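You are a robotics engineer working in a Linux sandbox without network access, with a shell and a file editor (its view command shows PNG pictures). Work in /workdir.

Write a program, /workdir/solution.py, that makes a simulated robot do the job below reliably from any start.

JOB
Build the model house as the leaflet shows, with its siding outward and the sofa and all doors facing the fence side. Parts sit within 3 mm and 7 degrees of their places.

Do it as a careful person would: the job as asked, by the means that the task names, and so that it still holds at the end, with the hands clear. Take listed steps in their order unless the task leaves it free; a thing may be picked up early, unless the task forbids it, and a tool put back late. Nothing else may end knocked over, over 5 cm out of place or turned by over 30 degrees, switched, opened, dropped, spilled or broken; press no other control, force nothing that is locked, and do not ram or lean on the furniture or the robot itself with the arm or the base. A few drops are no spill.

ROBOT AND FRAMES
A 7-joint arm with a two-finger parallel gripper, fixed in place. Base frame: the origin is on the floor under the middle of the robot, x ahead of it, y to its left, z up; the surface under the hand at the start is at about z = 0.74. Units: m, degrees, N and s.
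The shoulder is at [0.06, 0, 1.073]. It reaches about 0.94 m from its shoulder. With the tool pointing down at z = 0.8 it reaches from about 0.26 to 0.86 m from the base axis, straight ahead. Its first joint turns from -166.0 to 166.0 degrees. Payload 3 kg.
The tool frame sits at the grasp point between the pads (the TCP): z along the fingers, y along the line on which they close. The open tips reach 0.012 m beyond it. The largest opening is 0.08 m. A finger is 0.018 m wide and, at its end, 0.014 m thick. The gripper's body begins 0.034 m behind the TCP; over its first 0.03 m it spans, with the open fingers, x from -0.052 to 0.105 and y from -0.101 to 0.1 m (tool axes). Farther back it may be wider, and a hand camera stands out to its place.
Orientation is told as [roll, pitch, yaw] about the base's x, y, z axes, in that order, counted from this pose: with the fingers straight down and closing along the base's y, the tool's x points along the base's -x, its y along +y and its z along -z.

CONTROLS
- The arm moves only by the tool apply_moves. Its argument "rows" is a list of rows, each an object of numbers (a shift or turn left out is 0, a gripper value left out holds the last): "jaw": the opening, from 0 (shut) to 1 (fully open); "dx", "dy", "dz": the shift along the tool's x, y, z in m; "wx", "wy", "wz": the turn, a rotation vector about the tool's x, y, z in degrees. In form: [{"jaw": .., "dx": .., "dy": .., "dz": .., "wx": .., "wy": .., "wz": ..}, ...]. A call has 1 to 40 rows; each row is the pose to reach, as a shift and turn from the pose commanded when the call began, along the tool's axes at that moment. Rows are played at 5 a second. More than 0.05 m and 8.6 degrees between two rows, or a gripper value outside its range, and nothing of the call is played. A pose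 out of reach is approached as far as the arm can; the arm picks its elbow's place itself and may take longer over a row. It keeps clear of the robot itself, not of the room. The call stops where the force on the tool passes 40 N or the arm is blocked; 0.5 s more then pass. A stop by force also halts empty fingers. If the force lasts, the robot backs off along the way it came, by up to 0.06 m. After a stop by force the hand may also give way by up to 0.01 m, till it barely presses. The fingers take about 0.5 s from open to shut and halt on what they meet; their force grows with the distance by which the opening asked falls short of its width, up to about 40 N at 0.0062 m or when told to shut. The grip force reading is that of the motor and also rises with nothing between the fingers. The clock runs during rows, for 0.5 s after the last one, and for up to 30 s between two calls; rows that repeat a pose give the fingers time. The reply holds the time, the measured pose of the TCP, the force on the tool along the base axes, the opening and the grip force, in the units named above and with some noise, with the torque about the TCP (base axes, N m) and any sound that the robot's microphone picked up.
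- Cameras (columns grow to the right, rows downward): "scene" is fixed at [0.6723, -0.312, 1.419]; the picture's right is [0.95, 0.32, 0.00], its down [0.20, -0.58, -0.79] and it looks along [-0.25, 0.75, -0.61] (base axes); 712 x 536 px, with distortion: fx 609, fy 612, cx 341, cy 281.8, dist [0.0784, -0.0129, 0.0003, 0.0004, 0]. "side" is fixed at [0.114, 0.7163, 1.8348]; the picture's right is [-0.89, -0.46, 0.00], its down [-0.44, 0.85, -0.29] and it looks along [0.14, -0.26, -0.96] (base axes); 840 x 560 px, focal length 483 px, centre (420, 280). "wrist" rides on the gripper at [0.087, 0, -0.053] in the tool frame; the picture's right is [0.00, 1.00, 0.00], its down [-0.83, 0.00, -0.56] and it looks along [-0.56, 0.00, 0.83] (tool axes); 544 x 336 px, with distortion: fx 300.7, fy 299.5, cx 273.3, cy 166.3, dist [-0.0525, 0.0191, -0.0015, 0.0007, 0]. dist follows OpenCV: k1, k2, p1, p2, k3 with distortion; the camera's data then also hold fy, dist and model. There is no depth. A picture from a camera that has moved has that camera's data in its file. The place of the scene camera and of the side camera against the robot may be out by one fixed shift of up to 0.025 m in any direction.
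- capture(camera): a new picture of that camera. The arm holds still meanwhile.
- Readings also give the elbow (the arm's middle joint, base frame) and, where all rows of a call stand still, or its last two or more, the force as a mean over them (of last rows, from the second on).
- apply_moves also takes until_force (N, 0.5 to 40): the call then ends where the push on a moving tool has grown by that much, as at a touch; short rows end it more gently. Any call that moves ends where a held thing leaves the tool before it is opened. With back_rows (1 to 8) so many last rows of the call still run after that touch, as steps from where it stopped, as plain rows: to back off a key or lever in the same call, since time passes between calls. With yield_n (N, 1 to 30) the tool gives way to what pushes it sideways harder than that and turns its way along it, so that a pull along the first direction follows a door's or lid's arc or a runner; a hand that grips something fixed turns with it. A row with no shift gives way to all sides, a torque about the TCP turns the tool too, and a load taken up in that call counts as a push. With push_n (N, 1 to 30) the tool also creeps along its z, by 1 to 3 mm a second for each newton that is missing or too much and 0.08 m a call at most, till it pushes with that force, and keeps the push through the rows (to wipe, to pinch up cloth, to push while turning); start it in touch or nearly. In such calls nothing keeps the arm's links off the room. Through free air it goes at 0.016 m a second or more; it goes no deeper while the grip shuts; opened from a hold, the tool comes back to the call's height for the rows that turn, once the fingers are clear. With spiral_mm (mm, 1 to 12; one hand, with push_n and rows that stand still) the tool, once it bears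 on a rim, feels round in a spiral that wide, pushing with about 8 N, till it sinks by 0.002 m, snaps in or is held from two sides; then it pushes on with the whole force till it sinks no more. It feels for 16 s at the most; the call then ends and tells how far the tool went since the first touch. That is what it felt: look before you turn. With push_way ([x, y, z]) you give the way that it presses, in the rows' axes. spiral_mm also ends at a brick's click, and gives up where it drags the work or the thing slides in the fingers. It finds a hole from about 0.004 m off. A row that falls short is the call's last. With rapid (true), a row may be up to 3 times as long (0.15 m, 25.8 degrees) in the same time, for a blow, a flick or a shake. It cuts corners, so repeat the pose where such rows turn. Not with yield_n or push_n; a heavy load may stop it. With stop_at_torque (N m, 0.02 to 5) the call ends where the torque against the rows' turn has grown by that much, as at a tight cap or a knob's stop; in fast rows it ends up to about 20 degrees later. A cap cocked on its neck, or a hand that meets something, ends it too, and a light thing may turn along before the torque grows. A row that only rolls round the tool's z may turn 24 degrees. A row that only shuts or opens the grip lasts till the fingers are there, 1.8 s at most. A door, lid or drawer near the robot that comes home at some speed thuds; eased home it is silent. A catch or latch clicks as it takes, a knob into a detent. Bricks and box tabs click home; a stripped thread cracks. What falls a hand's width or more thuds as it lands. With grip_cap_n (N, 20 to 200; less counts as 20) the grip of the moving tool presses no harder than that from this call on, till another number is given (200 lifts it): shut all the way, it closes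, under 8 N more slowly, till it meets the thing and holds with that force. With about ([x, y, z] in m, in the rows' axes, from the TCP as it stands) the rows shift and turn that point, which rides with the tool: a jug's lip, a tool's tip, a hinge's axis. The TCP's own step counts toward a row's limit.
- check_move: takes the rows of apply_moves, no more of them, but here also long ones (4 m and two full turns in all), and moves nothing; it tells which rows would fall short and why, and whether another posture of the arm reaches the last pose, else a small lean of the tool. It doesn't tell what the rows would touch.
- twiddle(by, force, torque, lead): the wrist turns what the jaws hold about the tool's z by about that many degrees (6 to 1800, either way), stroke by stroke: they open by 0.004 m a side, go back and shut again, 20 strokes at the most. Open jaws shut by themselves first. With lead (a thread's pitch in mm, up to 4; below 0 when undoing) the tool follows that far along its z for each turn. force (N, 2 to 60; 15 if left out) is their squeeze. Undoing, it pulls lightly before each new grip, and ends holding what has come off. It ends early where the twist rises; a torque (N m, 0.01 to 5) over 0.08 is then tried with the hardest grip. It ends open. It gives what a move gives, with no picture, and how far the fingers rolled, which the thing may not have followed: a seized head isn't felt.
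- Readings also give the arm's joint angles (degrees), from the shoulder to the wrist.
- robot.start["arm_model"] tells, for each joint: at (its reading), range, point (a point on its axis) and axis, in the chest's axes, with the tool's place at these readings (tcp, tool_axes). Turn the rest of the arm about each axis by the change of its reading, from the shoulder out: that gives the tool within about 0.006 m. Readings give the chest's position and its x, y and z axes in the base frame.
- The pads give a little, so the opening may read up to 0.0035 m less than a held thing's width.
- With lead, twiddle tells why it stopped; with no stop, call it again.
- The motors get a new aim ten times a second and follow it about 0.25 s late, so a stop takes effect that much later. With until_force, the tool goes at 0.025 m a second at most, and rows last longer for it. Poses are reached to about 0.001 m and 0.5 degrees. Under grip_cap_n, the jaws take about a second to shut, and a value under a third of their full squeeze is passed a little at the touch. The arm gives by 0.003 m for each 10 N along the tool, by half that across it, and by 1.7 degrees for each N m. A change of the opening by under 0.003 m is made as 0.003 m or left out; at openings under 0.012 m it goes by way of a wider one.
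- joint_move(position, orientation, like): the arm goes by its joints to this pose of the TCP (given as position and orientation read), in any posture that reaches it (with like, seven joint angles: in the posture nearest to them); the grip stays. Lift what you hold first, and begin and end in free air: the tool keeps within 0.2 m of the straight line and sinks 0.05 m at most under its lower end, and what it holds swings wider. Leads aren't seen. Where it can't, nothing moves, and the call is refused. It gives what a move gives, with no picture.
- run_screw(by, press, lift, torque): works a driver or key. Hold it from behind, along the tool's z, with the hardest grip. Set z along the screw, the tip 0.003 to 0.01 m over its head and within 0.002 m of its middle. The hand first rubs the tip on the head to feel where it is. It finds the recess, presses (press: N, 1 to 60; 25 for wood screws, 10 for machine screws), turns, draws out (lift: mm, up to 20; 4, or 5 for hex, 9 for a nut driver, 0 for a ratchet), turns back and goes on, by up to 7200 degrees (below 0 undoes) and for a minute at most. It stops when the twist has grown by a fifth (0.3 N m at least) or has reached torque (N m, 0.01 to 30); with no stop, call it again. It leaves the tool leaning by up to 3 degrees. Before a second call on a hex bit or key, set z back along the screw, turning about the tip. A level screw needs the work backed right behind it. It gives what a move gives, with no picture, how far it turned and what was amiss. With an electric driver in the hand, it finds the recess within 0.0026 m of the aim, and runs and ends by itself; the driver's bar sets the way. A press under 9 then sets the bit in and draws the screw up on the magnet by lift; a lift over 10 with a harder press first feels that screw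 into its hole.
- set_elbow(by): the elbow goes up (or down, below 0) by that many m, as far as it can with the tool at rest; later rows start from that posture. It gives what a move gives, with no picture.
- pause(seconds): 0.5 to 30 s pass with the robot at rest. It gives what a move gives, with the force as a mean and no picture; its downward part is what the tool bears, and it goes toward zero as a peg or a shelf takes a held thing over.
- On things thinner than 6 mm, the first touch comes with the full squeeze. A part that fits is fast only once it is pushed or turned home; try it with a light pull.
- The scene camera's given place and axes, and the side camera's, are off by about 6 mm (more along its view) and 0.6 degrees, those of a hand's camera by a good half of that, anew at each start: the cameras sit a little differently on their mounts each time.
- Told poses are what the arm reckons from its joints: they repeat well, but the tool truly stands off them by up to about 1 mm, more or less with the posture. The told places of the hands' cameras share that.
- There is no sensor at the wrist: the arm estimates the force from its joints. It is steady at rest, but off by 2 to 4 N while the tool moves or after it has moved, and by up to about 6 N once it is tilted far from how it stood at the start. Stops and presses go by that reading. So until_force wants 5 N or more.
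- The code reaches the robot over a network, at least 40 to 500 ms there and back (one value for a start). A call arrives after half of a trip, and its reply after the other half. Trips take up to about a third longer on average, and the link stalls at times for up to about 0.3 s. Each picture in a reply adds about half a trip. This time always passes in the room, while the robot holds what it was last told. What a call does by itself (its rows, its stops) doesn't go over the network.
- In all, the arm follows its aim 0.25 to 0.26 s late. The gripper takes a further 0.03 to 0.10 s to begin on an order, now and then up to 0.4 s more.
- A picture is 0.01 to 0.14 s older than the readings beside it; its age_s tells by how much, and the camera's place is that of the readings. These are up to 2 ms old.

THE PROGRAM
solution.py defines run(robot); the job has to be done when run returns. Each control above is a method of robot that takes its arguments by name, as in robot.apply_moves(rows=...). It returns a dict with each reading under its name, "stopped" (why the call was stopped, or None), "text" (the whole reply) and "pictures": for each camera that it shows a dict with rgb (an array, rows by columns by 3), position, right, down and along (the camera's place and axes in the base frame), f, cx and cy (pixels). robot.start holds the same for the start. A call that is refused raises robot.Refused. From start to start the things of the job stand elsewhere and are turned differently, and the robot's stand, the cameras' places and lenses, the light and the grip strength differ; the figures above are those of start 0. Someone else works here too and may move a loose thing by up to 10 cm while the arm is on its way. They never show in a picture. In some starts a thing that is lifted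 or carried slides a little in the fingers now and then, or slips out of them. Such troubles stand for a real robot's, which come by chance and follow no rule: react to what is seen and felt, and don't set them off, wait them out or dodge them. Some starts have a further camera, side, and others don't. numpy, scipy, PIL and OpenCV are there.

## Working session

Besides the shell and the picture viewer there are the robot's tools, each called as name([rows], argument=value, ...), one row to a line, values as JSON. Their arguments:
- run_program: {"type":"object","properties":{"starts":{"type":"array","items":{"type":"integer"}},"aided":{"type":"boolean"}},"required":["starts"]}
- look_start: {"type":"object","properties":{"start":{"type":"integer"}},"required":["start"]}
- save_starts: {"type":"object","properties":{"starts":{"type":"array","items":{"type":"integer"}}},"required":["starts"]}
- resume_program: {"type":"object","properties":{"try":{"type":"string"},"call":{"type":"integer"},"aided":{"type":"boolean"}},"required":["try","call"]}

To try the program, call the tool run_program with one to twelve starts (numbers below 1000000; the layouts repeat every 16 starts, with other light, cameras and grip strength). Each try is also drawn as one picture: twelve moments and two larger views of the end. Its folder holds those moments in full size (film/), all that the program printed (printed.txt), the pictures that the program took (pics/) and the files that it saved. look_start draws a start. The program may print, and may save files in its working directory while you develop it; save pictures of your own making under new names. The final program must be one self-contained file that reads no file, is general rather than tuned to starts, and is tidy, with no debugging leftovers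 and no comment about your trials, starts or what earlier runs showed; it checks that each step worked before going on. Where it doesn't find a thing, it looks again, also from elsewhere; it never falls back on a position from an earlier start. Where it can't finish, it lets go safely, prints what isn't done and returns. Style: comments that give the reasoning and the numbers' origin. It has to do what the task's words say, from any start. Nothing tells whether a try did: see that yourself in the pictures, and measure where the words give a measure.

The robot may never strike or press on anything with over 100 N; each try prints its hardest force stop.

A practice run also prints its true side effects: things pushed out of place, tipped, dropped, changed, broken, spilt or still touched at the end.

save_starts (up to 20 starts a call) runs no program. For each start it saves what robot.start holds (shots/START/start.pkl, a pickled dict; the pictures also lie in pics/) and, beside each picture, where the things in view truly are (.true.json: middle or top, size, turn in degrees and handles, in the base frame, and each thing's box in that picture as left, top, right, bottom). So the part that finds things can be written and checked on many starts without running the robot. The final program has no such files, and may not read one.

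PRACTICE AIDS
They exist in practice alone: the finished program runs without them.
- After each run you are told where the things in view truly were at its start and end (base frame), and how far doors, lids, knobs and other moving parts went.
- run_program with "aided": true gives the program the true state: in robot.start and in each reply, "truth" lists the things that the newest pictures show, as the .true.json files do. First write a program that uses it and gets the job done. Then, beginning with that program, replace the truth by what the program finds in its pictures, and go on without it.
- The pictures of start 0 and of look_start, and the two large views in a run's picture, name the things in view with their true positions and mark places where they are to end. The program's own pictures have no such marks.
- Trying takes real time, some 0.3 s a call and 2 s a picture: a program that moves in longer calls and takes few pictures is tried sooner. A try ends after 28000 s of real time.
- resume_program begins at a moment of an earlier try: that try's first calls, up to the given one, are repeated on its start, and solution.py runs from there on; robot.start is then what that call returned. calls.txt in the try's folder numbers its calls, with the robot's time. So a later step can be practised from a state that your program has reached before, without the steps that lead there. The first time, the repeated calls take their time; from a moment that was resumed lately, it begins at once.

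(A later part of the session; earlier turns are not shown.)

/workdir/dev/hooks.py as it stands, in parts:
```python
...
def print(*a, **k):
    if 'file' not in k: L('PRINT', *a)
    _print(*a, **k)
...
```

View /workdir/runs/044_start284/film.png

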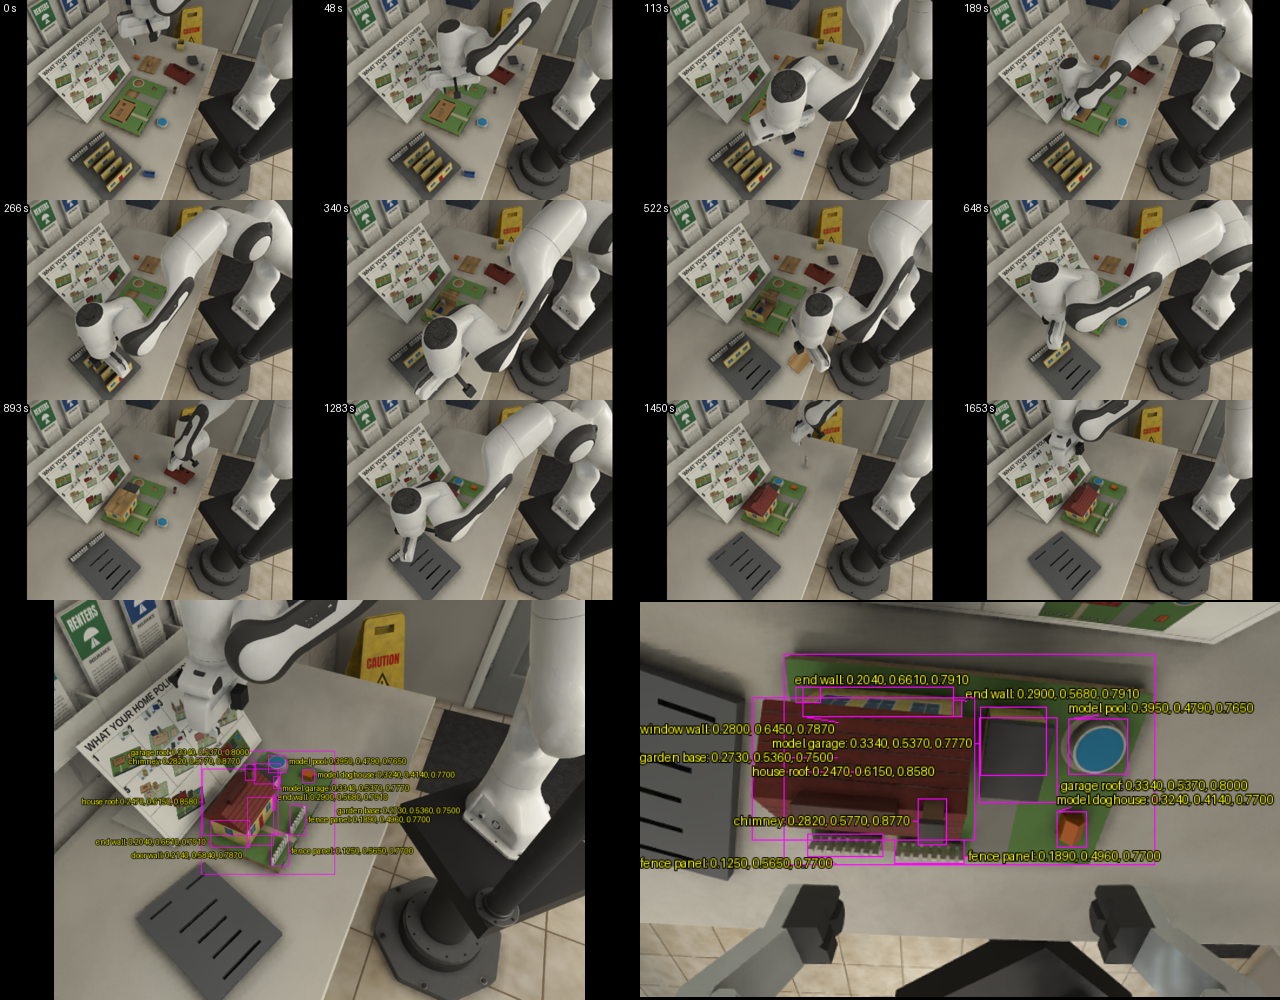

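```bash
cd /workdir; cat > dev/check_end.py <<'EOF'
"""Reads 'truly, at the end' lines from stdin, prints each part's offset from its place."""
import re, sys, numpy as np
NOM = {"end wall": [(-138, 35, .791, -90), (-12, 35, .791, 90)], "window wall": [(-75, 80, .787, 180)],
       "door wall": [(-75, -10, .787, 0)], "fence panel": [(-122, -88, .770, None), (-28, -88, .770, None)],
       "model sofa": [(-93, 43, .768, 0)], "model water heater": [(-41, 49, .776, "any")],
       "attic floor": [(-75, 35, .835, None)], "house roof": [(-75, 35, .858, 0)],
       "chimney": [(-23, 35, .877, "90")], "model garage": [(40, 45, .777, 0)], "garage roof": [(40, 45, .800, None)],
       "model pool": [(124, 52, .765, "any")], "model doghouse": [(124, -45, .770, 0)]}
for line in sys.stdin:
    if "middle" not in line: continue
    tag = line.split("|")[0]
    th = [(n.strip(), np.array(eval(p)), float(t)) for n, p, t in re.findall(r"([a-z ]+) middle (\[[^\]]*\]), turned (-?[\d.]+)", line)]
    b = [t for t in th if t[0] == "garden base"][0]
    a = np.radians(b[2]); R = np.array([[np.cos(a), np.sin(a)], [-np.sin(a), np.cos(a)]])
    rows = []
    for n, p, t in th:
        if n == "garden base": continue
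        q = R @ (p - b[1])[:2] * 1000
        nom = min(NOM[n], key=lambda m: np.hypot(q[0] - m[0], q[1] - m[1]))
        per = {None: 180, "any": 1e-9, "90": 90}.get(nom[3], 360)
        want = nom[3] if isinstance(nom[3], int) else 0
        dy = (t - b[2] - want + per / 2) % per - per / 2
        rows.append((n, q, np.array(nom[:2]), (p[2] - nom[2]) * 1000, dy))
    # the base's turn is told to a whole degree: take out the rest by the parts themselves
    k = np.median([np.cross(np.r_[m, 0], np.r_[q, 0])[2] / (m @ m) for _, q, m, _, _ in rows]); k = np.clip(k, -.0088, .0088)
    off = [(np.hypot(*(q - m - k * np.array([-m[1], m[0]]))), n) for n, q, m, _, _ in rows]
    print(tag, len(rows), "parts; worst xy %.1f mm (%s), z %.0f mm, turn %.0f deg" % (*max(off), max(abs(r[3]) for r in rows), max(abs(r[4]) for r in rows)))
EOF
cat > /tmp/e44.txt <<'EOF'
284| garden base middle [0.273, 0.536, 0.75], turned -47.0 degrees; end wall middle [0.204, 0.661, 0.791], turned -137.0 degrees; end wall middle [0.29, 0.568, 0.791], turned 43.0 degrees; window wall middle [0.28, 0.645, 0.787], turned 133.0 degrees; door wall middle [0.214, 0.584, 0.787], turned -47.0 degrees; fence panel middle [0.125, 0.565, 0.77], turned 133.0 degrees; fence panel middle [0.189, 0.496, 0.77], turned -47.0 degrees; model sofa middle [0.241, 0.634, 0.768], turned -47.0 degrees; model water heater middle [0.281, 0.599, 0.776], turned 173.0 degrees; attic floor middle [0.247, 0.614, 0.835], turned -47.0 degrees; house roof middle [0.247, 0.615, 0.858], turned -47.0 degrees; chimney middle [0.282, 0.577, 0.877], turned -137.0 degrees; model garage middle [0.334, 0.537, 0.777], turned -47.0 degrees; garage roof middle [0.334, 0.537, 0.8], turned -47.0 degrees; model pool middle [0.395, 0.479, 0.765], turned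 -117.0 degrees; model doghouse middle [0.324, 0.414, 0.77], turned -47.0 degrees
285| garden base middle [0.304, 0.425, 0.75], turned -45.0 degrees; end wall middle [0.231, 0.548, 0.791], turned -135.0 degrees; end wall middle [0.32, 0.459, 0.791], turned 46.0 degrees; window wall middle [0.307, 0.535, 0.787], turned 135.0 degrees; door wall middle [0.244, 0.471, 0.787], turned -45.0 degrees; fence panel middle [0.156, 0.448, 0.77], turned -44.0 degrees; fence panel middle [0.223, 0.382, 0.77], turned -45.0 degrees; model sofa middle [0.268, 0.521, 0.768], turned -44.0 degrees; model water heater middle [0.309, 0.489, 0.776], turned 58.0 degrees; attic floor middle [0.276, 0.504, 0.835], turned 135.0 degrees; house roof middle [0.275, 0.504, 0.858], turned -44.0 degrees; chimney middle [0.312, 0.467, 0.877], turned 46.0 degrees; model garage middle [0.365, 0.429, 0.777], turned -44.0 degrees; garage roof middle [0.365, 0.429, 0.8], turned 136.0 degrees; model pool middle [0.43, 0.375, 0.765], turned -162.0 degrees; model doghouse middle [0.361, 0.307, 0.77], turned -45.0 degrees
286| garden base middle [0.52, 0.264, 0.75], turned -88.0 degrees; end wall middle [0.551, 0.403, 0.791], turned -178.0 degrees; end wall middle [0.555, 0.277, 0.791], turned 2.0 degrees; window wall middle [0.598, 0.342, 0.787], turned 92.0 degrees; door wall middle [0.508, 0.338, 0.787], turned -88.0 degrees; fence panel middle [0.429, 0.383, 0.77], turned -88.0 degrees; fence panel middle [0.431, 0.289, 0.77], turned -88.0 degrees; model sofa middle [0.56, 0.358, 0.768], turned -88.0 degrees; model water heater middle [0.567, 0.306, 0.776], turned -75.0 degrees; attic floor middle [0.552, 0.34, 0.835], turned -89.0 degrees; house roof middle [0.552, 0.34, 0.858], turned -89.0 degrees; chimney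 middle [0.553, 0.288, 0.877], turned 91.0 degrees; model garage middle [0.567, 0.225, 0.777], turned -88.0 degrees; garage roof middle [0.567, 0.225, 0.8], turned -88.0 degrees; model pool middle [0.575, 0.142, 0.765], turned -123.0 degrees; model doghouse middle [0.479, 0.138, 0.77], turned -88.0 degrees
287| garden base middle [0.339, 0.451, 0.75], turned -49.0 degrees; end wall middle [0.276, 0.579, 0.791], turned -140.0 degrees; end wall middle [0.358, 0.483, 0.791], turned 40.0 degrees; window wall middle [0.351, 0.56, 0.787], turned 131.0 degrees; door wall middle [0.283, 0.502, 0.787], turned -49.0 degrees; fence panel middle [0.193, 0.487, 0.77], turned -49.0 degrees; fence panel middle [0.254, 0.415, 0.77], turned -50.0 degrees; model sofa middle [0.312, 0.551, 0.768], turned -49.0 degrees; model water heater middle [0.35, 0.515, 0.776], turned -77.0 degrees; attic floor middle [0.317, 0.531, 0.835], turned -49.0 degrees; house roof middle [0.317, 0.531, 0.858], turned -50.0 degrees; chimney middle [0.35, 0.492, 0.877], turned 40.0 degrees; model garage middle [0.399, 0.45, 0.777], turned -49.0 degrees; garage roof middle [0.399, 0.45, 0.8], turned 131.0 degrees; model pool middle [0.459, 0.39, 0.765], turned -138.0 degrees; model doghouse middle [0.386, 0.328, 0.77], turned -49.0 degrees
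288| garden base middle [0.279, 0.522, 0.75], turned -49.0 degrees; end wall middle [0.215, 0.649, 0.791], turned -139.0 degrees; end wall middle [0.298, 0.554, 0.791], turned 40.0 degrees; window wall middle [0.291, 0.631, 0.787], turned 131.0 degrees; door wall middle [0.222, 0.573, 0.787], turned -49.0 degrees; fence panel middle [0.132, 0.557, 0.77], turned -49.0 degrees; fence panel middle [0.194, 0.486, 0.77], turned -50.0 degrees; model sofa middle [0.251, 0.621, 0.768], turned -49.0 degrees; model water heater middle [0.289, 0.585, 0.776], turned 158.0 degrees; attic floor middle [0.256, 0.602, 0.835], turned 131.0 degrees; house roof middle [0.256, 0.603, 0.858], turned -49.0 degrees; chimney middle [0.29, 0.564, 0.877], turned 41.0 degrees; model garage middle [0.339, 0.521, 0.777], turned -49.0 degrees; garage roof middle [0.34, 0.521, 0.8], turned -49.0 degrees; model pool middle [0.399, 0.462, 0.765], turned 127.0 degrees; model doghouse middle [0.326, 0.398, 0.77], turned -49.0 degrees
289| garden base middle [0.35, 0.43, 0.75], turned -47.0 degrees; end wall middle [0.281, 0.555, 0.791], turned -137.0 degrees; end wall middle [0.368, 0.463, 0.791], turned 43.0 degrees; window wall middle [0.357, 0.539, 0.787], turned 133.0 degrees; door wall middle [0.292, 0.478, 0.787], turned -47.0 degrees; fence panel middle [0.267, 0.39, 0.77], turned -47.0 degrees; fence panel middle [0.202, 0.459, 0.77], turned -47.0 degrees; model sofa middle [0.318, 0.527, 0.768], turned -46.0 degrees; model water heater middle [0.358, 0.493, 0.776], turned 68.0 degrees; attic floor middle [0.324, 0.509, 0.835], turned 133.0 degrees; house roof middle [0.324, 0.509, 0.858], turned -47.0 degrees; chimney middle [0.359, 0.471, 0.877], turned 43.0 degrees; model garage middle [0.41, 0.432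, 0.777], turned -47.0 degrees; garage roof middle [0.41, 0.433, 0.8], turned -47.0 degrees; model pool middle [0.472, 0.375, 0.765], turned 171.0 degrees; model doghouse middle [0.403, 0.308, 0.77], turned -47.0 degrees
EOF
python dev/check_end.py < /tmp/e44.txt
```

```text
284 15 parts; worst xy 2.1 mm (model pool), z 0 mm, turn 0 deg
285 15 parts; worst xy 1.6 mm (attic floor), z 0 mm, turn 1 deg
286 15 parts; worst xy 1.2 mm (chimney), z 0 mm, turn 1 deg
287 15 parts; worst xy 1.5 mm (model sofa), z 0 mm, turn 1 deg
288 15 parts; worst xy 1.8 mm (chimney), z 0 mm, turn 1 deg
289 15 parts; worst xy 1.4 mm (garage roof), z 0 mm, turn 1 deg
```

run_program(starts=[290,291,292,293,294,295], aided=false)

```text
start 290: the program ran to its end; ended at 942 s after 366 calls; force stops 0; side effects: none; picture: runs/045_start290/film.png
truly, at the start (base frame, m): garden base middle [0.275, 0.456, 0.75], turned -55.0 degrees; end wall middle [-0.009, 0.635, 0.789], turned -39.0 degrees; end wall middle [0.019, 0.67, 0.789], turned -39.0 degrees; window wall middle [0.047, 0.705, 0.785], turned -39.0 degrees; door wall middle [-0.037, 0.599, 0.785], turned -39.0 degrees; fence panel middle [0.054, 0.786, 0.768], turned -39.0 degrees; fence panel middle [0.125, 0.73, 0.768], turned -39.0 degrees; model sofa middle [0.009, 0.468, 0.753], turned 41.0 degrees; model water heater middle [0.62, 0.226, 0.763], turned -45.0 degrees; attic floor middle [0.515, 0.281, 0.753], turned -51.0 degrees; house roof middle [0.381, 0.149, 0.768], turned 133.0 degrees; chimney middle [0.532, 0.403, 0.761], turned 4.0 degrees; model garage middle [0.648, 0.152, 0.762], turned 141.0 degrees; garage roof middle [0.775, 0.294, 0.748], turned 20.0 degrees; model pool middle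 [0.159, 0.315, 0.75], turned 21.0 degrees; model doghouse middle [0.537, 0.112, 0.755], turned -139.0 degrees
truly, at the end (base frame, m): garden base middle [0.275, 0.456, 0.75], turned -55.0 degrees; end wall middle [0.224, 0.589, 0.791], turned -144.0 degrees; end wall middle [0.297, 0.486, 0.791], turned 35.0 degrees; window wall middle [0.297, 0.564, 0.787], turned 125.0 degrees; door wall middle [0.224, 0.512, 0.787], turned -55.0 degrees; fence panel middle [0.133, 0.504, 0.77], turned -54.0 degrees; fence panel middle [0.187, 0.428, 0.77], turned -55.0 degrees; model sofa middle [0.256, 0.556, 0.768], turned -54.0 degrees; model water heater middle [0.291, 0.517, 0.776], turned 2.0 degrees; attic floor middle [0.26, 0.538, 0.835], turned -55.0 degrees; house roof middle [0.26, 0.538, 0.858], turned -55.0 degrees; chimney middle [0.289, 0.495, 0.877], turned 35.0 degrees; model garage middle [0.335, 0.45, 0.777], turned -54.0 degrees; garage roof middle [0.334, 0.45, 0.8], turned 125.0 degrees; model pool middle [0.389, 0.385, 0.765], turned 59.0 degrees; model doghouse middle [0.311, 0.329, 0.77], turned -54.0 degrees
The house is built.

start 291: the program ran to its end; ended at 958 s after 391 calls; force stops 0; side effects: none; picture: runs/045_start291/film.png
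truly, at the start (base frame, m): garden base middle [0.333, 0.487, 0.75], turned -46.0 degrees; end wall middle [0.084, 0.72, 0.789], turned -54.0 degrees; end wall middle [0.12, 0.747, 0.789], turned -54.0 degrees; window wall middle [0.157, 0.773, 0.785], turned -54.0 degrees; door wall middle [0.048, 0.693, 0.785], turned -54.0 degrees; fence panel middle [0.185, 0.85, 0.768], turned -54.0 degrees; fence panel middle [0.238, 0.777, 0.768], turned -54.0 degrees; model sofa middle [0.134, 0.42, 0.753], turned -65.0 degrees; model water heater middle [0.046, 0.474, 0.763], turned -138.0 degrees; attic floor middle [0.783, 0.393, 0.753], turned 134.0 degrees; house roof middle [0.534, 0.311, 0.768], turned -119.0 degrees; chimney middle [0.426, 0.096, 0.761], turned 148.0 degrees; model garage middle [0.692, 0.155, 0.762], turned 58.0 degrees; garage roof middle [0.41, 0.167, 0.748], turned -46.0 degrees; model pool middle [0.221, 0.336, 0.75], turned -104.0 degrees; model doghouse middle [0.65, 0.266, 0.755], turned 94.0 degrees
truly, at the end (base frame, m): garden base middle [0.331, 0.483, 0.75], turned -47.0 degrees; end wall middle [0.262, 0.608, 0.791], turned -137.0 degrees; end wall middle [0.348, 0.515, 0.791], turned 43.0 degrees; window wall middle [0.338, 0.592, 0.787], turned 133.0 degrees; door wall middle [0.272, 0.531, 0.787], turned -47.0 degrees; fence panel middle [0.183, 0.512, 0.77], turned -47.0 degrees; fence panel middle [0.247, 0.443, 0.77], turned -47.0 degrees; model sofa middle [0.298, 0.58, 0.768], turned -47.0 degrees; model water heater middle [0.338, 0.546, 0.776], turned -153.0 degrees; attic floor middle [0.305, 0.561, 0.835], turned 133.0 degrees; house roof middle [0.304, 0.561, 0.858], turned -47.0 degrees; chimney middle [0.339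, 0.523, 0.877], turned 133.0 degrees; model garage middle [0.391, 0.484, 0.777], turned -47.0 degrees; garage roof middle [0.391, 0.484, 0.8], turned 133.0 degrees; model pool middle [0.454, 0.428, 0.765], turned -57.0 degrees; model doghouse middle [0.382, 0.361, 0.77], turned -47.0 degrees
The house is built.

start 292: the program ran to its end; ended at 854 s after 369 calls; force stops 0; side effects: none; picture: runs/045_start292/film.png
truly, at the start (base frame, m): garden base middle [0.369, 0.486, 0.75], turned -44.0 degrees; end wall middle [0.055, 0.634, 0.789], turned -27.0 degrees; end wall middle [0.075, 0.674, 0.789], turned -27.0 degrees; window wall middle [0.096, 0.714, 0.785], turned -27.0 degrees; door wall middle [0.034, 0.594, 0.785], turned -27.0 degrees; fence panel middle [0.087, 0.795, 0.768], turned -27.0 degrees; fence panel middle [0.167, 0.754, 0.768], turned -27.0 degrees; model sofa middle [0.112, 0.46, 0.753], turned -50.0 degrees; model water heater middle [0.422, 0.088, 0.763], turned -48.0 degrees; attic floor middle [0.608, 0.306, 0.753], turned -34.0 degrees; house roof middle [0.496, 0.221, 0.768], turned -46.0 degrees; chimney middle [0.384, 0.273, 0.761], turned 85.0 degrees; model garage middle [0.612, 0.035, 0.762], turned -11.0 degrees; garage roof middle [0.386, 0.188, 0.748], turned 47.0 degrees; model pool middle [0.276, 0.328, 0.75], turned -35.0 degrees; model doghouse middle [0.591, 0.14, 0.755], turned -119.0 degrees
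truly, at the end (base frame, m): garden base middle [0.369, 0.484, 0.75], turned -44.0 degrees; end wall middle [0.294, 0.605, 0.791], turned -134.0 degrees; end wall middle [0.385, 0.517, 0.791], turned 46.0 degrees; window wall middle [0.371, 0.593, 0.787], turned 136.0 degrees; door wall middle [0.308, 0.529, 0.787], turned -44.0 degrees; fence panel middle [0.22, 0.505, 0.77], turned -44.0 degrees; fence panel middle [0.288, 0.44, 0.77], turned -44.0 degrees; model sofa middle [0.332, 0.579, 0.768], turned -43.0 degrees; model water heater middle [0.374, 0.547, 0.776], turned -16.0 degrees; attic floor middle [0.339, 0.561, 0.835], turned -44.0 degrees; house roof middle [0.339, 0.561, 0.858], turned -44.0 degrees; chimney middle [0.376, 0.524, 0.877], turned 136.0 degrees; model garage middle [0.43, 0.488, 0.777], turned -44.0 degrees; garage roof middle [0.43, 0.488, 0.8], turned 136.0 degrees; model pool middle [0.495, 0.434, 0.765], turned 41.0 degrees; model doghouse middle [0.428, 0.365, 0.77], turned -44.0 degrees
The house is built.

start 293: the program ran to its end; ended at 974 s after 364 calls; force stops 0; side effects: none; picture: runs/045_start293/film.png
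truly, at the start (base frame, m): garden base middle [0.557, -0.172, 0.75], turned -136.0 degrees; end wall middle [0.687, 0.163, 0.789], turned -114.0 degrees; end wall middle [0.728, 0.144, 0.789], turned -114.0 degrees; window wall middle [0.769, 0.126, 0.785], turned -114.0 degrees; door wall middle [0.646, 0.181, 0.785], turned -114.0 degrees; fence panel middle [0.849, 0.138, 0.768], turned -114.0 degrees; fence panel middle [0.812, 0.057, 0.768], turned -114.0 degrees; model sofa middle [0.483, -0.006, 0.753], turned 113.0 degrees; model water heater middle [0.268, -0.157, 0.763], turned -69.0 degrees; attic floor middle [0.362, -0.528, 0.753], turned -95.0 degrees; house roof middle [0.268, -0.332, 0.768], turned -128.0 degrees; chimney middle [0.212, -0.169, 0.761], turned 28.0 degrees; model garage middle [0.154, -0.277, 0.762], turned 146.0 degrees; garage roof middle [0.055, -0.38, 0.748], turned -89.0 degrees; model pool middle [0.514, 0.079, 0.75], turned 105.0 degrees; model doghouse middle [0.131, -0.473, 0.755], turned 68.0 degrees
truly, at the end (base frame, m): garden base middle [0.557, -0.172, 0.75], turned -136.0 degrees; end wall middle [0.681, -0.101, 0.791], turned 134.0 degrees; end wall middle [0.59, -0.188, 0.791], turned -46.0 degrees; window wall middle [0.667, -0.177, 0.787], turned 44.0 degrees; door wall middle [0.604, -0.112, 0.787], turned -136.0 degrees; fence panel middle [0.584, -0.024, 0.77], turned -135.0 degrees; fence panel middle [0.516, -0.089, 0.77], turned -136.0 degrees; model sofa middle [0.654, -0.137, 0.768], turned -136.0 degrees; model water heater middle [0.621, -0.179, 0.776], turned -43.0 degrees; attic floor middle [0.636, -0.144, 0.835], turned 44.0 degrees; house roof middle [0.636, -0.144, 0.858], turned -136.0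 degrees; chimney middle [0.598, -0.18, 0.877], turned 134.0 degrees; model garage middle [0.56, -0.232, 0.777], turned -136.0 degrees; garage roof middle [0.56, -0.232, 0.8], turned 44.0 degrees; model pool middle [0.504, -0.295, 0.765], turned 117.0 degrees; model doghouse middle [0.437, -0.226, 0.77], turned -136.0 degrees
The house is built.

start 294: the program ran to its end; ended at 1200 s after 435 calls; force stops 0; side effects: none; picture: runs/045_start294/film.png
truly, at the start (base frame, m): garden base middle [0.56, 0.282, 0.75], turned 89.0 degrees; end wall middle [0.43, 0.623, 0.789], turned -90.0 degrees; end wall middle [0.475, 0.623, 0.789], turned -90.0 degrees; window wall middle [0.52, 0.623, 0.785], turned -90.0 degrees; door wall middle [0.385, 0.623, 0.785], turned -90.0 degrees; fence panel middle [0.588, 0.669, 0.768], turned -90.0 degrees; fence panel middle [0.588, 0.579, 0.768], turned -90.0 degrees; model sofa middle [0.33, 0.476, 0.753], turned -145.0 degrees; model water heater middle [0.377, 0.317, 0.763], turned 32.0 degrees; attic floor middle [0.612, 0.014, 0.753], turned -79.0 degrees; house roof middle [0.453, 0.022, 0.768], turned -3.0 degrees; chimney middle [0.341, 0.124, 0.761], turned -30.0 degrees; model garage middle [0.575, -0.203, 0.762], turned -51.0 degrees; garage roof middle [0.398, -0.199, 0.748], turned -172.0 degrees; model pool middle [0.351, 0.236, 0.75], turned 12.0 degrees; model doghouse middle [0.735, -0.177, 0.755], turned 125.0 degrees
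truly, at the end (base frame, m): garden base middle [0.56, 0.282, 0.75], turned 89.0 degrees; end wall middle [0.522, 0.145, 0.791], turned -1.0 degrees; end wall middle [0.525, 0.271, 0.791], turned 179.0 degrees; window wall middle [0.479, 0.209, 0.787], turned -92.0 degrees; door wall middle [0.569, 0.206, 0.787], turned 89.0 degrees; fence panel middle [0.646, 0.157, 0.77], turned -91.0 degrees; fence panel middle [0.648, 0.252, 0.77], turned 88.0 degrees; model sofa middle [0.515, 0.19, 0.768], turned 88.0 degrees; model water heater middle [0.51, 0.242, 0.776], turned 11.0 degrees; attic floor middle [0.523, 0.208, 0.835], turned -91.0 degrees; house roof middle [0.523, 0.208, 0.858], turned 89.0 degrees; chimney middle [0.524, 0.26, 0.877], turned -91.0 degrees; model garage middle [0.517, 0.323, 0.777], turned 89.0 degrees; garage roof middle [0.517, 0.323, 0.8], turned -92.0 degrees; model pool middle [0.511, 0.407, 0.765], turned -92.0 degrees; model doghouse middle [0.609, 0.404, 0.77], turned 89.0 degrees
garage: it slipped out of the fingers
The house is built.

start 295: the program ran to its end; ended at 1218 s after 476 calls; force stops 0; side effects: none; picture: runs/045_start295/film.png
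truly, at the start (base frame, m): garden base middle [0.356, 0.48, 0.75], turned -44.0 degrees; end wall middle [0.0, 0.629, 0.789], turned -54.0 degrees; end wall middle [0.037, 0.656, 0.789], turned -54.0 degrees; window wall middle [0.074, 0.682, 0.785], turned -54.0 degrees; door wall middle [-0.036, 0.603, 0.785], turned -54.0 degrees; fence panel middle [0.103, 0.758, 0.768], turned -54.0 degrees; fence panel middle [0.155, 0.685, 0.768], turned -54.0 degrees; model sofa middle [0.294, 0.308, 0.753], turned 1.0 degrees; model water heater middle [0.162, 0.472, 0.763], turned -65.0 degrees; attic floor middle [0.625, 0.32, 0.753], turned 136.0 degrees; house roof middle [0.465, 0.205, 0.768], turned -126.0 degrees; chimney middle [0.533, 0.061, 0.761], turned -82.0 degrees; model garage middle [0.601, 0.172, 0.762], turned -135.0 degrees; garage roof middle [0.644, 0.067, 0.748], turned -73.0 degrees; model pool middle [0.164, 0.331, 0.75], turned 121.0 degrees; model doghouse middle [0.736, 0.248, 0.755], turned 15.0 degrees
truly, at the end (base frame, m): garden base middle [0.356, 0.477, 0.75], turned -43.0 degrees; end wall middle [0.28, 0.598, 0.791], turned -133.0 degrees; end wall middle [0.372, 0.511, 0.791], turned 46.0 degrees; window wall middle [0.357, 0.587, 0.787], turned 136.0 degrees; door wall middle [0.295, 0.522, 0.787], turned -44.0 degrees; fence panel middle [0.207, 0.497, 0.77], turned 137.0 degrees; fence panel middle [0.276, 0.432, 0.77], turned -44.0 degrees; model sofa middle [0.318, 0.572, 0.768], turned -43.0 degrees; model water heater middle [0.359, 0.541, 0.776], turned -75.0 degrees; attic floor middle [0.326, 0.555, 0.835], turned 136.0 degrees; house roof middle [0.326, 0.555, 0.858], turned -43.0 degrees; chimney middle [0.363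, 0.519, 0.877], turned -43.0 degrees; model garage middle [0.416, 0.482, 0.777], turned -43.0 degrees; garage roof middle [0.417, 0.482, 0.8], turned 137.0 degrees; model pool middle [0.483, 0.429, 0.765], turned 165.0 degrees; model doghouse middle [0.415, 0.36, 0.77], turned -43.0 degrees
window wall: it slipped out of the fingers
garage roof: it isn't where it was
The house is built.
```

```bash
cd /workdir; cat > /tmp/e45.txt <<'EOF'
290| garden base middle [0.275, 0.456, 0.75], turned -55.0 degrees; end wall middle [0.224, 0.589, 0.791], turned -144.0 degrees; end wall middle [0.297, 0.486, 0.791], turned 35.0 degrees; window wall middle [0.297, 0.564, 0.787], turned 125.0 degrees; door wall middle [0.224, 0.512, 0.787], turned -55.0 degrees; fence panel middle [0.133, 0.504, 0.77], turned -54.0 degrees; fence panel middle [0.187, 0.428, 0.77], turned -55.0 degrees; model sofa middle [0.256, 0.556, 0.768], turned -54.0 degrees; model water heater middle [0.291, 0.517, 0.776], turned 2.0 degrees; attic floor middle [0.26, 0.538, 0.835], turned -55.0 degrees; house roof middle [0.26, 0.538, 0.858], turned -55.0 degrees; chimney middle [0.289, 0.495, 0.877], turned 35.0 degrees; model garage middle [0.335, 0.45, 0.777], turned -54.0 degrees; garage roof middle [0.334, 0.45, 0.8], turned 125.0 degrees; model pool middle [0.389, 0.385, 0.765], turned 59.0 degrees; model doghouse middle [0.311, 0.329, 0.77], turned -54.0 degrees
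291| garden base middle [0.331, 0.483, 0.75], turned -47.0 degrees; end wall middle [0.262, 0.608, 0.791], turned -137.0 degrees; end wall middle [0.348, 0.515, 0.791], turned 43.0 degrees; window wall middle [0.338, 0.592, 0.787], turned 133.0 degrees; door wall middle [0.272, 0.531, 0.787], turned -47.0 degrees; fence panel middle [0.183, 0.512, 0.77], turned -47.0 degrees; fence panel middle [0.247, 0.443, 0.77], turned -47.0 degrees; model sofa middle [0.298, 0.58, 0.768], turned -47.0 degrees; model water heater middle [0.338, 0.546, 0.776], turned -153.0 degrees; attic floor middle [0.305, 0.561, 0.835], turned 133.0 degrees; house roof middle [0.304, 0.561, 0.858], turned -47.0 degrees; chimney middle [0.339, 0.523, 0.877], turned 133.0 degrees; model garage middle [0.391, 0.484, 0.777], turned -47.0 degrees; garage roof middle [0.391, 0.484, 0.8], turned 133.0 degrees; model pool middle [0.454, 0.428, 0.765], turned -57.0 degrees; model doghouse middle [0.382, 0.361, 0.77], turned -47.0 degrees
292| garden base middle [0.369, 0.484, 0.75], turned -44.0 degrees; end wall middle [0.294, 0.605, 0.791], turned -134.0 degrees; end wall middle [0.385, 0.517, 0.791], turned 46.0 degrees; window wall middle [0.371, 0.593, 0.787], turned 136.0 degrees; door wall middle [0.308, 0.529, 0.787], turned -44.0 degrees; fence panel middle [0.22, 0.505, 0.77], turned -44.0 degrees; fence panel middle [0.288, 0.44, 0.77], turned -44.0 degrees; model sofa middle [0.332, 0.579, 0.768], turned -43.0 degrees; model water heater middle [0.374, 0.547, 0.776], turned -16.0 degrees; attic floor middle [0.339, 0.561, 0.835], turned -44.0 degrees; house roof middle [0.339, 0.561, 0.858], turned -44.0 degrees; chimney middle [0.376, 0.524, 0.877], turned 136.0 degrees; model garage middle [0.43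, 0.488, 0.777], turned -44.0 degrees; garage roof middle [0.43, 0.488, 0.8], turned 136.0 degrees; model pool middle [0.495, 0.434, 0.765], turned 41.0 degrees; model doghouse middle [0.428, 0.365, 0.77], turned -44.0 degrees
293| garden base middle [0.557, -0.172, 0.75], turned -136.0 degrees; end wall middle [0.681, -0.101, 0.791], turned 134.0 degrees; end wall middle [0.59, -0.188, 0.791], turned -46.0 degrees; window wall middle [0.667, -0.177, 0.787], turned 44.0 degrees; door wall middle [0.604, -0.112, 0.787], turned -136.0 degrees; fence panel middle [0.584, -0.024, 0.77], turned -135.0 degrees; fence panel middle [0.516, -0.089, 0.77], turned -136.0 degrees; model sofa middle [0.654, -0.137, 0.768], turned -136.0 degrees; model water heater middle [0.621, -0.179, 0.776], turned -43.0 degrees; attic floor middle [0.636, -0.144, 0.835], turned 44.0 degrees; house roof middle [0.636, -0.144, 0.858], turned -136.0 degrees; chimney middle [0.598, -0.18, 0.877], turned 134.0 degrees; model garage middle [0.56, -0.232, 0.777], turned -136.0 degrees; garage roof middle [0.56, -0.232, 0.8], turned 44.0 degrees; model pool middle [0.504, -0.295, 0.765], turned 117.0 degrees; model doghouse middle [0.437, -0.226, 0.77], turned -136.0 degrees
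294| garden base middle [0.56, 0.282, 0.75], turned 89.0 degrees; end wall middle [0.522, 0.145, 0.791], turned -1.0 degrees; end wall middle [0.525, 0.271, 0.791], turned 179.0 degrees; window wall middle [0.479, 0.209, 0.787], turned -92.0 degrees; door wall middle [0.569, 0.206, 0.787], turned 89.0 degrees; fence panel middle [0.646, 0.157, 0.77], turned -91.0 degrees; fence panel middle [0.648, 0.252, 0.77], turned 88.0 degrees; model sofa middle [0.515, 0.19, 0.768], turned 88.0 degrees; model water heater middle [0.51, 0.242, 0.776], turned 11.0 degrees; attic floor middle [0.523, 0.208, 0.835], turned -91.0 degrees; house roof middle [0.523, 0.208, 0.858], turned 89.0 degrees; chimney middle [0.524, 0.26, 0.877], turned -91.0 degrees; model garage middle [0.517, 0.323, 0.777], turned 89.0 degrees; garage roof middle [0.517, 0.323, 0.8], turned -92.0 degrees; model pool middle [0.511, 0.407, 0.765], turned -92.0 degrees; model doghouse middle [0.609, 0.404, 0.77], turned 89.0 degrees
295| garden base middle [0.356, 0.477, 0.75], turned -43.0 degrees; end wall middle [0.28, 0.598, 0.791], turned -133.0 degrees; end wall middle [0.372, 0.511, 0.791], turned 46.0 degrees; window wall middle [0.357, 0.587, 0.787], turned 136.0 degrees; door wall middle [0.295, 0.522, 0.787], turned -44.0 degrees; fence panel middle [0.207, 0.497, 0.77], turned 137.0 degrees; fence panel middle [0.276, 0.432, 0.77], turned -44.0 degrees; model sofa middle [0.318, 0.572, 0.768], turned -43.0 degrees; model water heater middle [0.359, 0.541, 0.776], turned -75.0 degrees; attic floor middle [0.326, 0.555, 0.835], turned 136.0 degrees; house roof middle [0.326, 0.555, 0.858], turned -43.0 degrees; chimney middle [0.363, 0.519, 0.877], turned -43.0 degrees; model garage middle [0.416, 0.482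, 0.777], turned -43.0 degrees; garage roof middle [0.417, 0.482, 0.8], turned 137.0 degrees; model pool middle [0.483, 0.429, 0.765], turned 165.0 degrees; model doghouse middle [0.415, 0.36, 0.77], turned -43.0 degrees
EOF
python dev/check_end.py < /tmp/e45.txt
```

```text
290 15 parts; worst xy 1.2 mm (chimney), z 0 mm, turn 1 deg
291 15 parts; worst xy 1.9 mm (chimney), z 0 mm, turn 0 deg
292 15 parts; worst xy 1.5 mm (model pool), z 0 mm, turn 1 deg
293 15 parts; worst xy 1.3 mm (fence panel), z 0 mm, turn 1 deg
294 15 parts; worst xy 1.4 mm (model doghouse), z 0 mm, turn 1 deg
295 15 parts; worst xy 1.3 mm (model pool), z 0 mm, turn 1 deg
```

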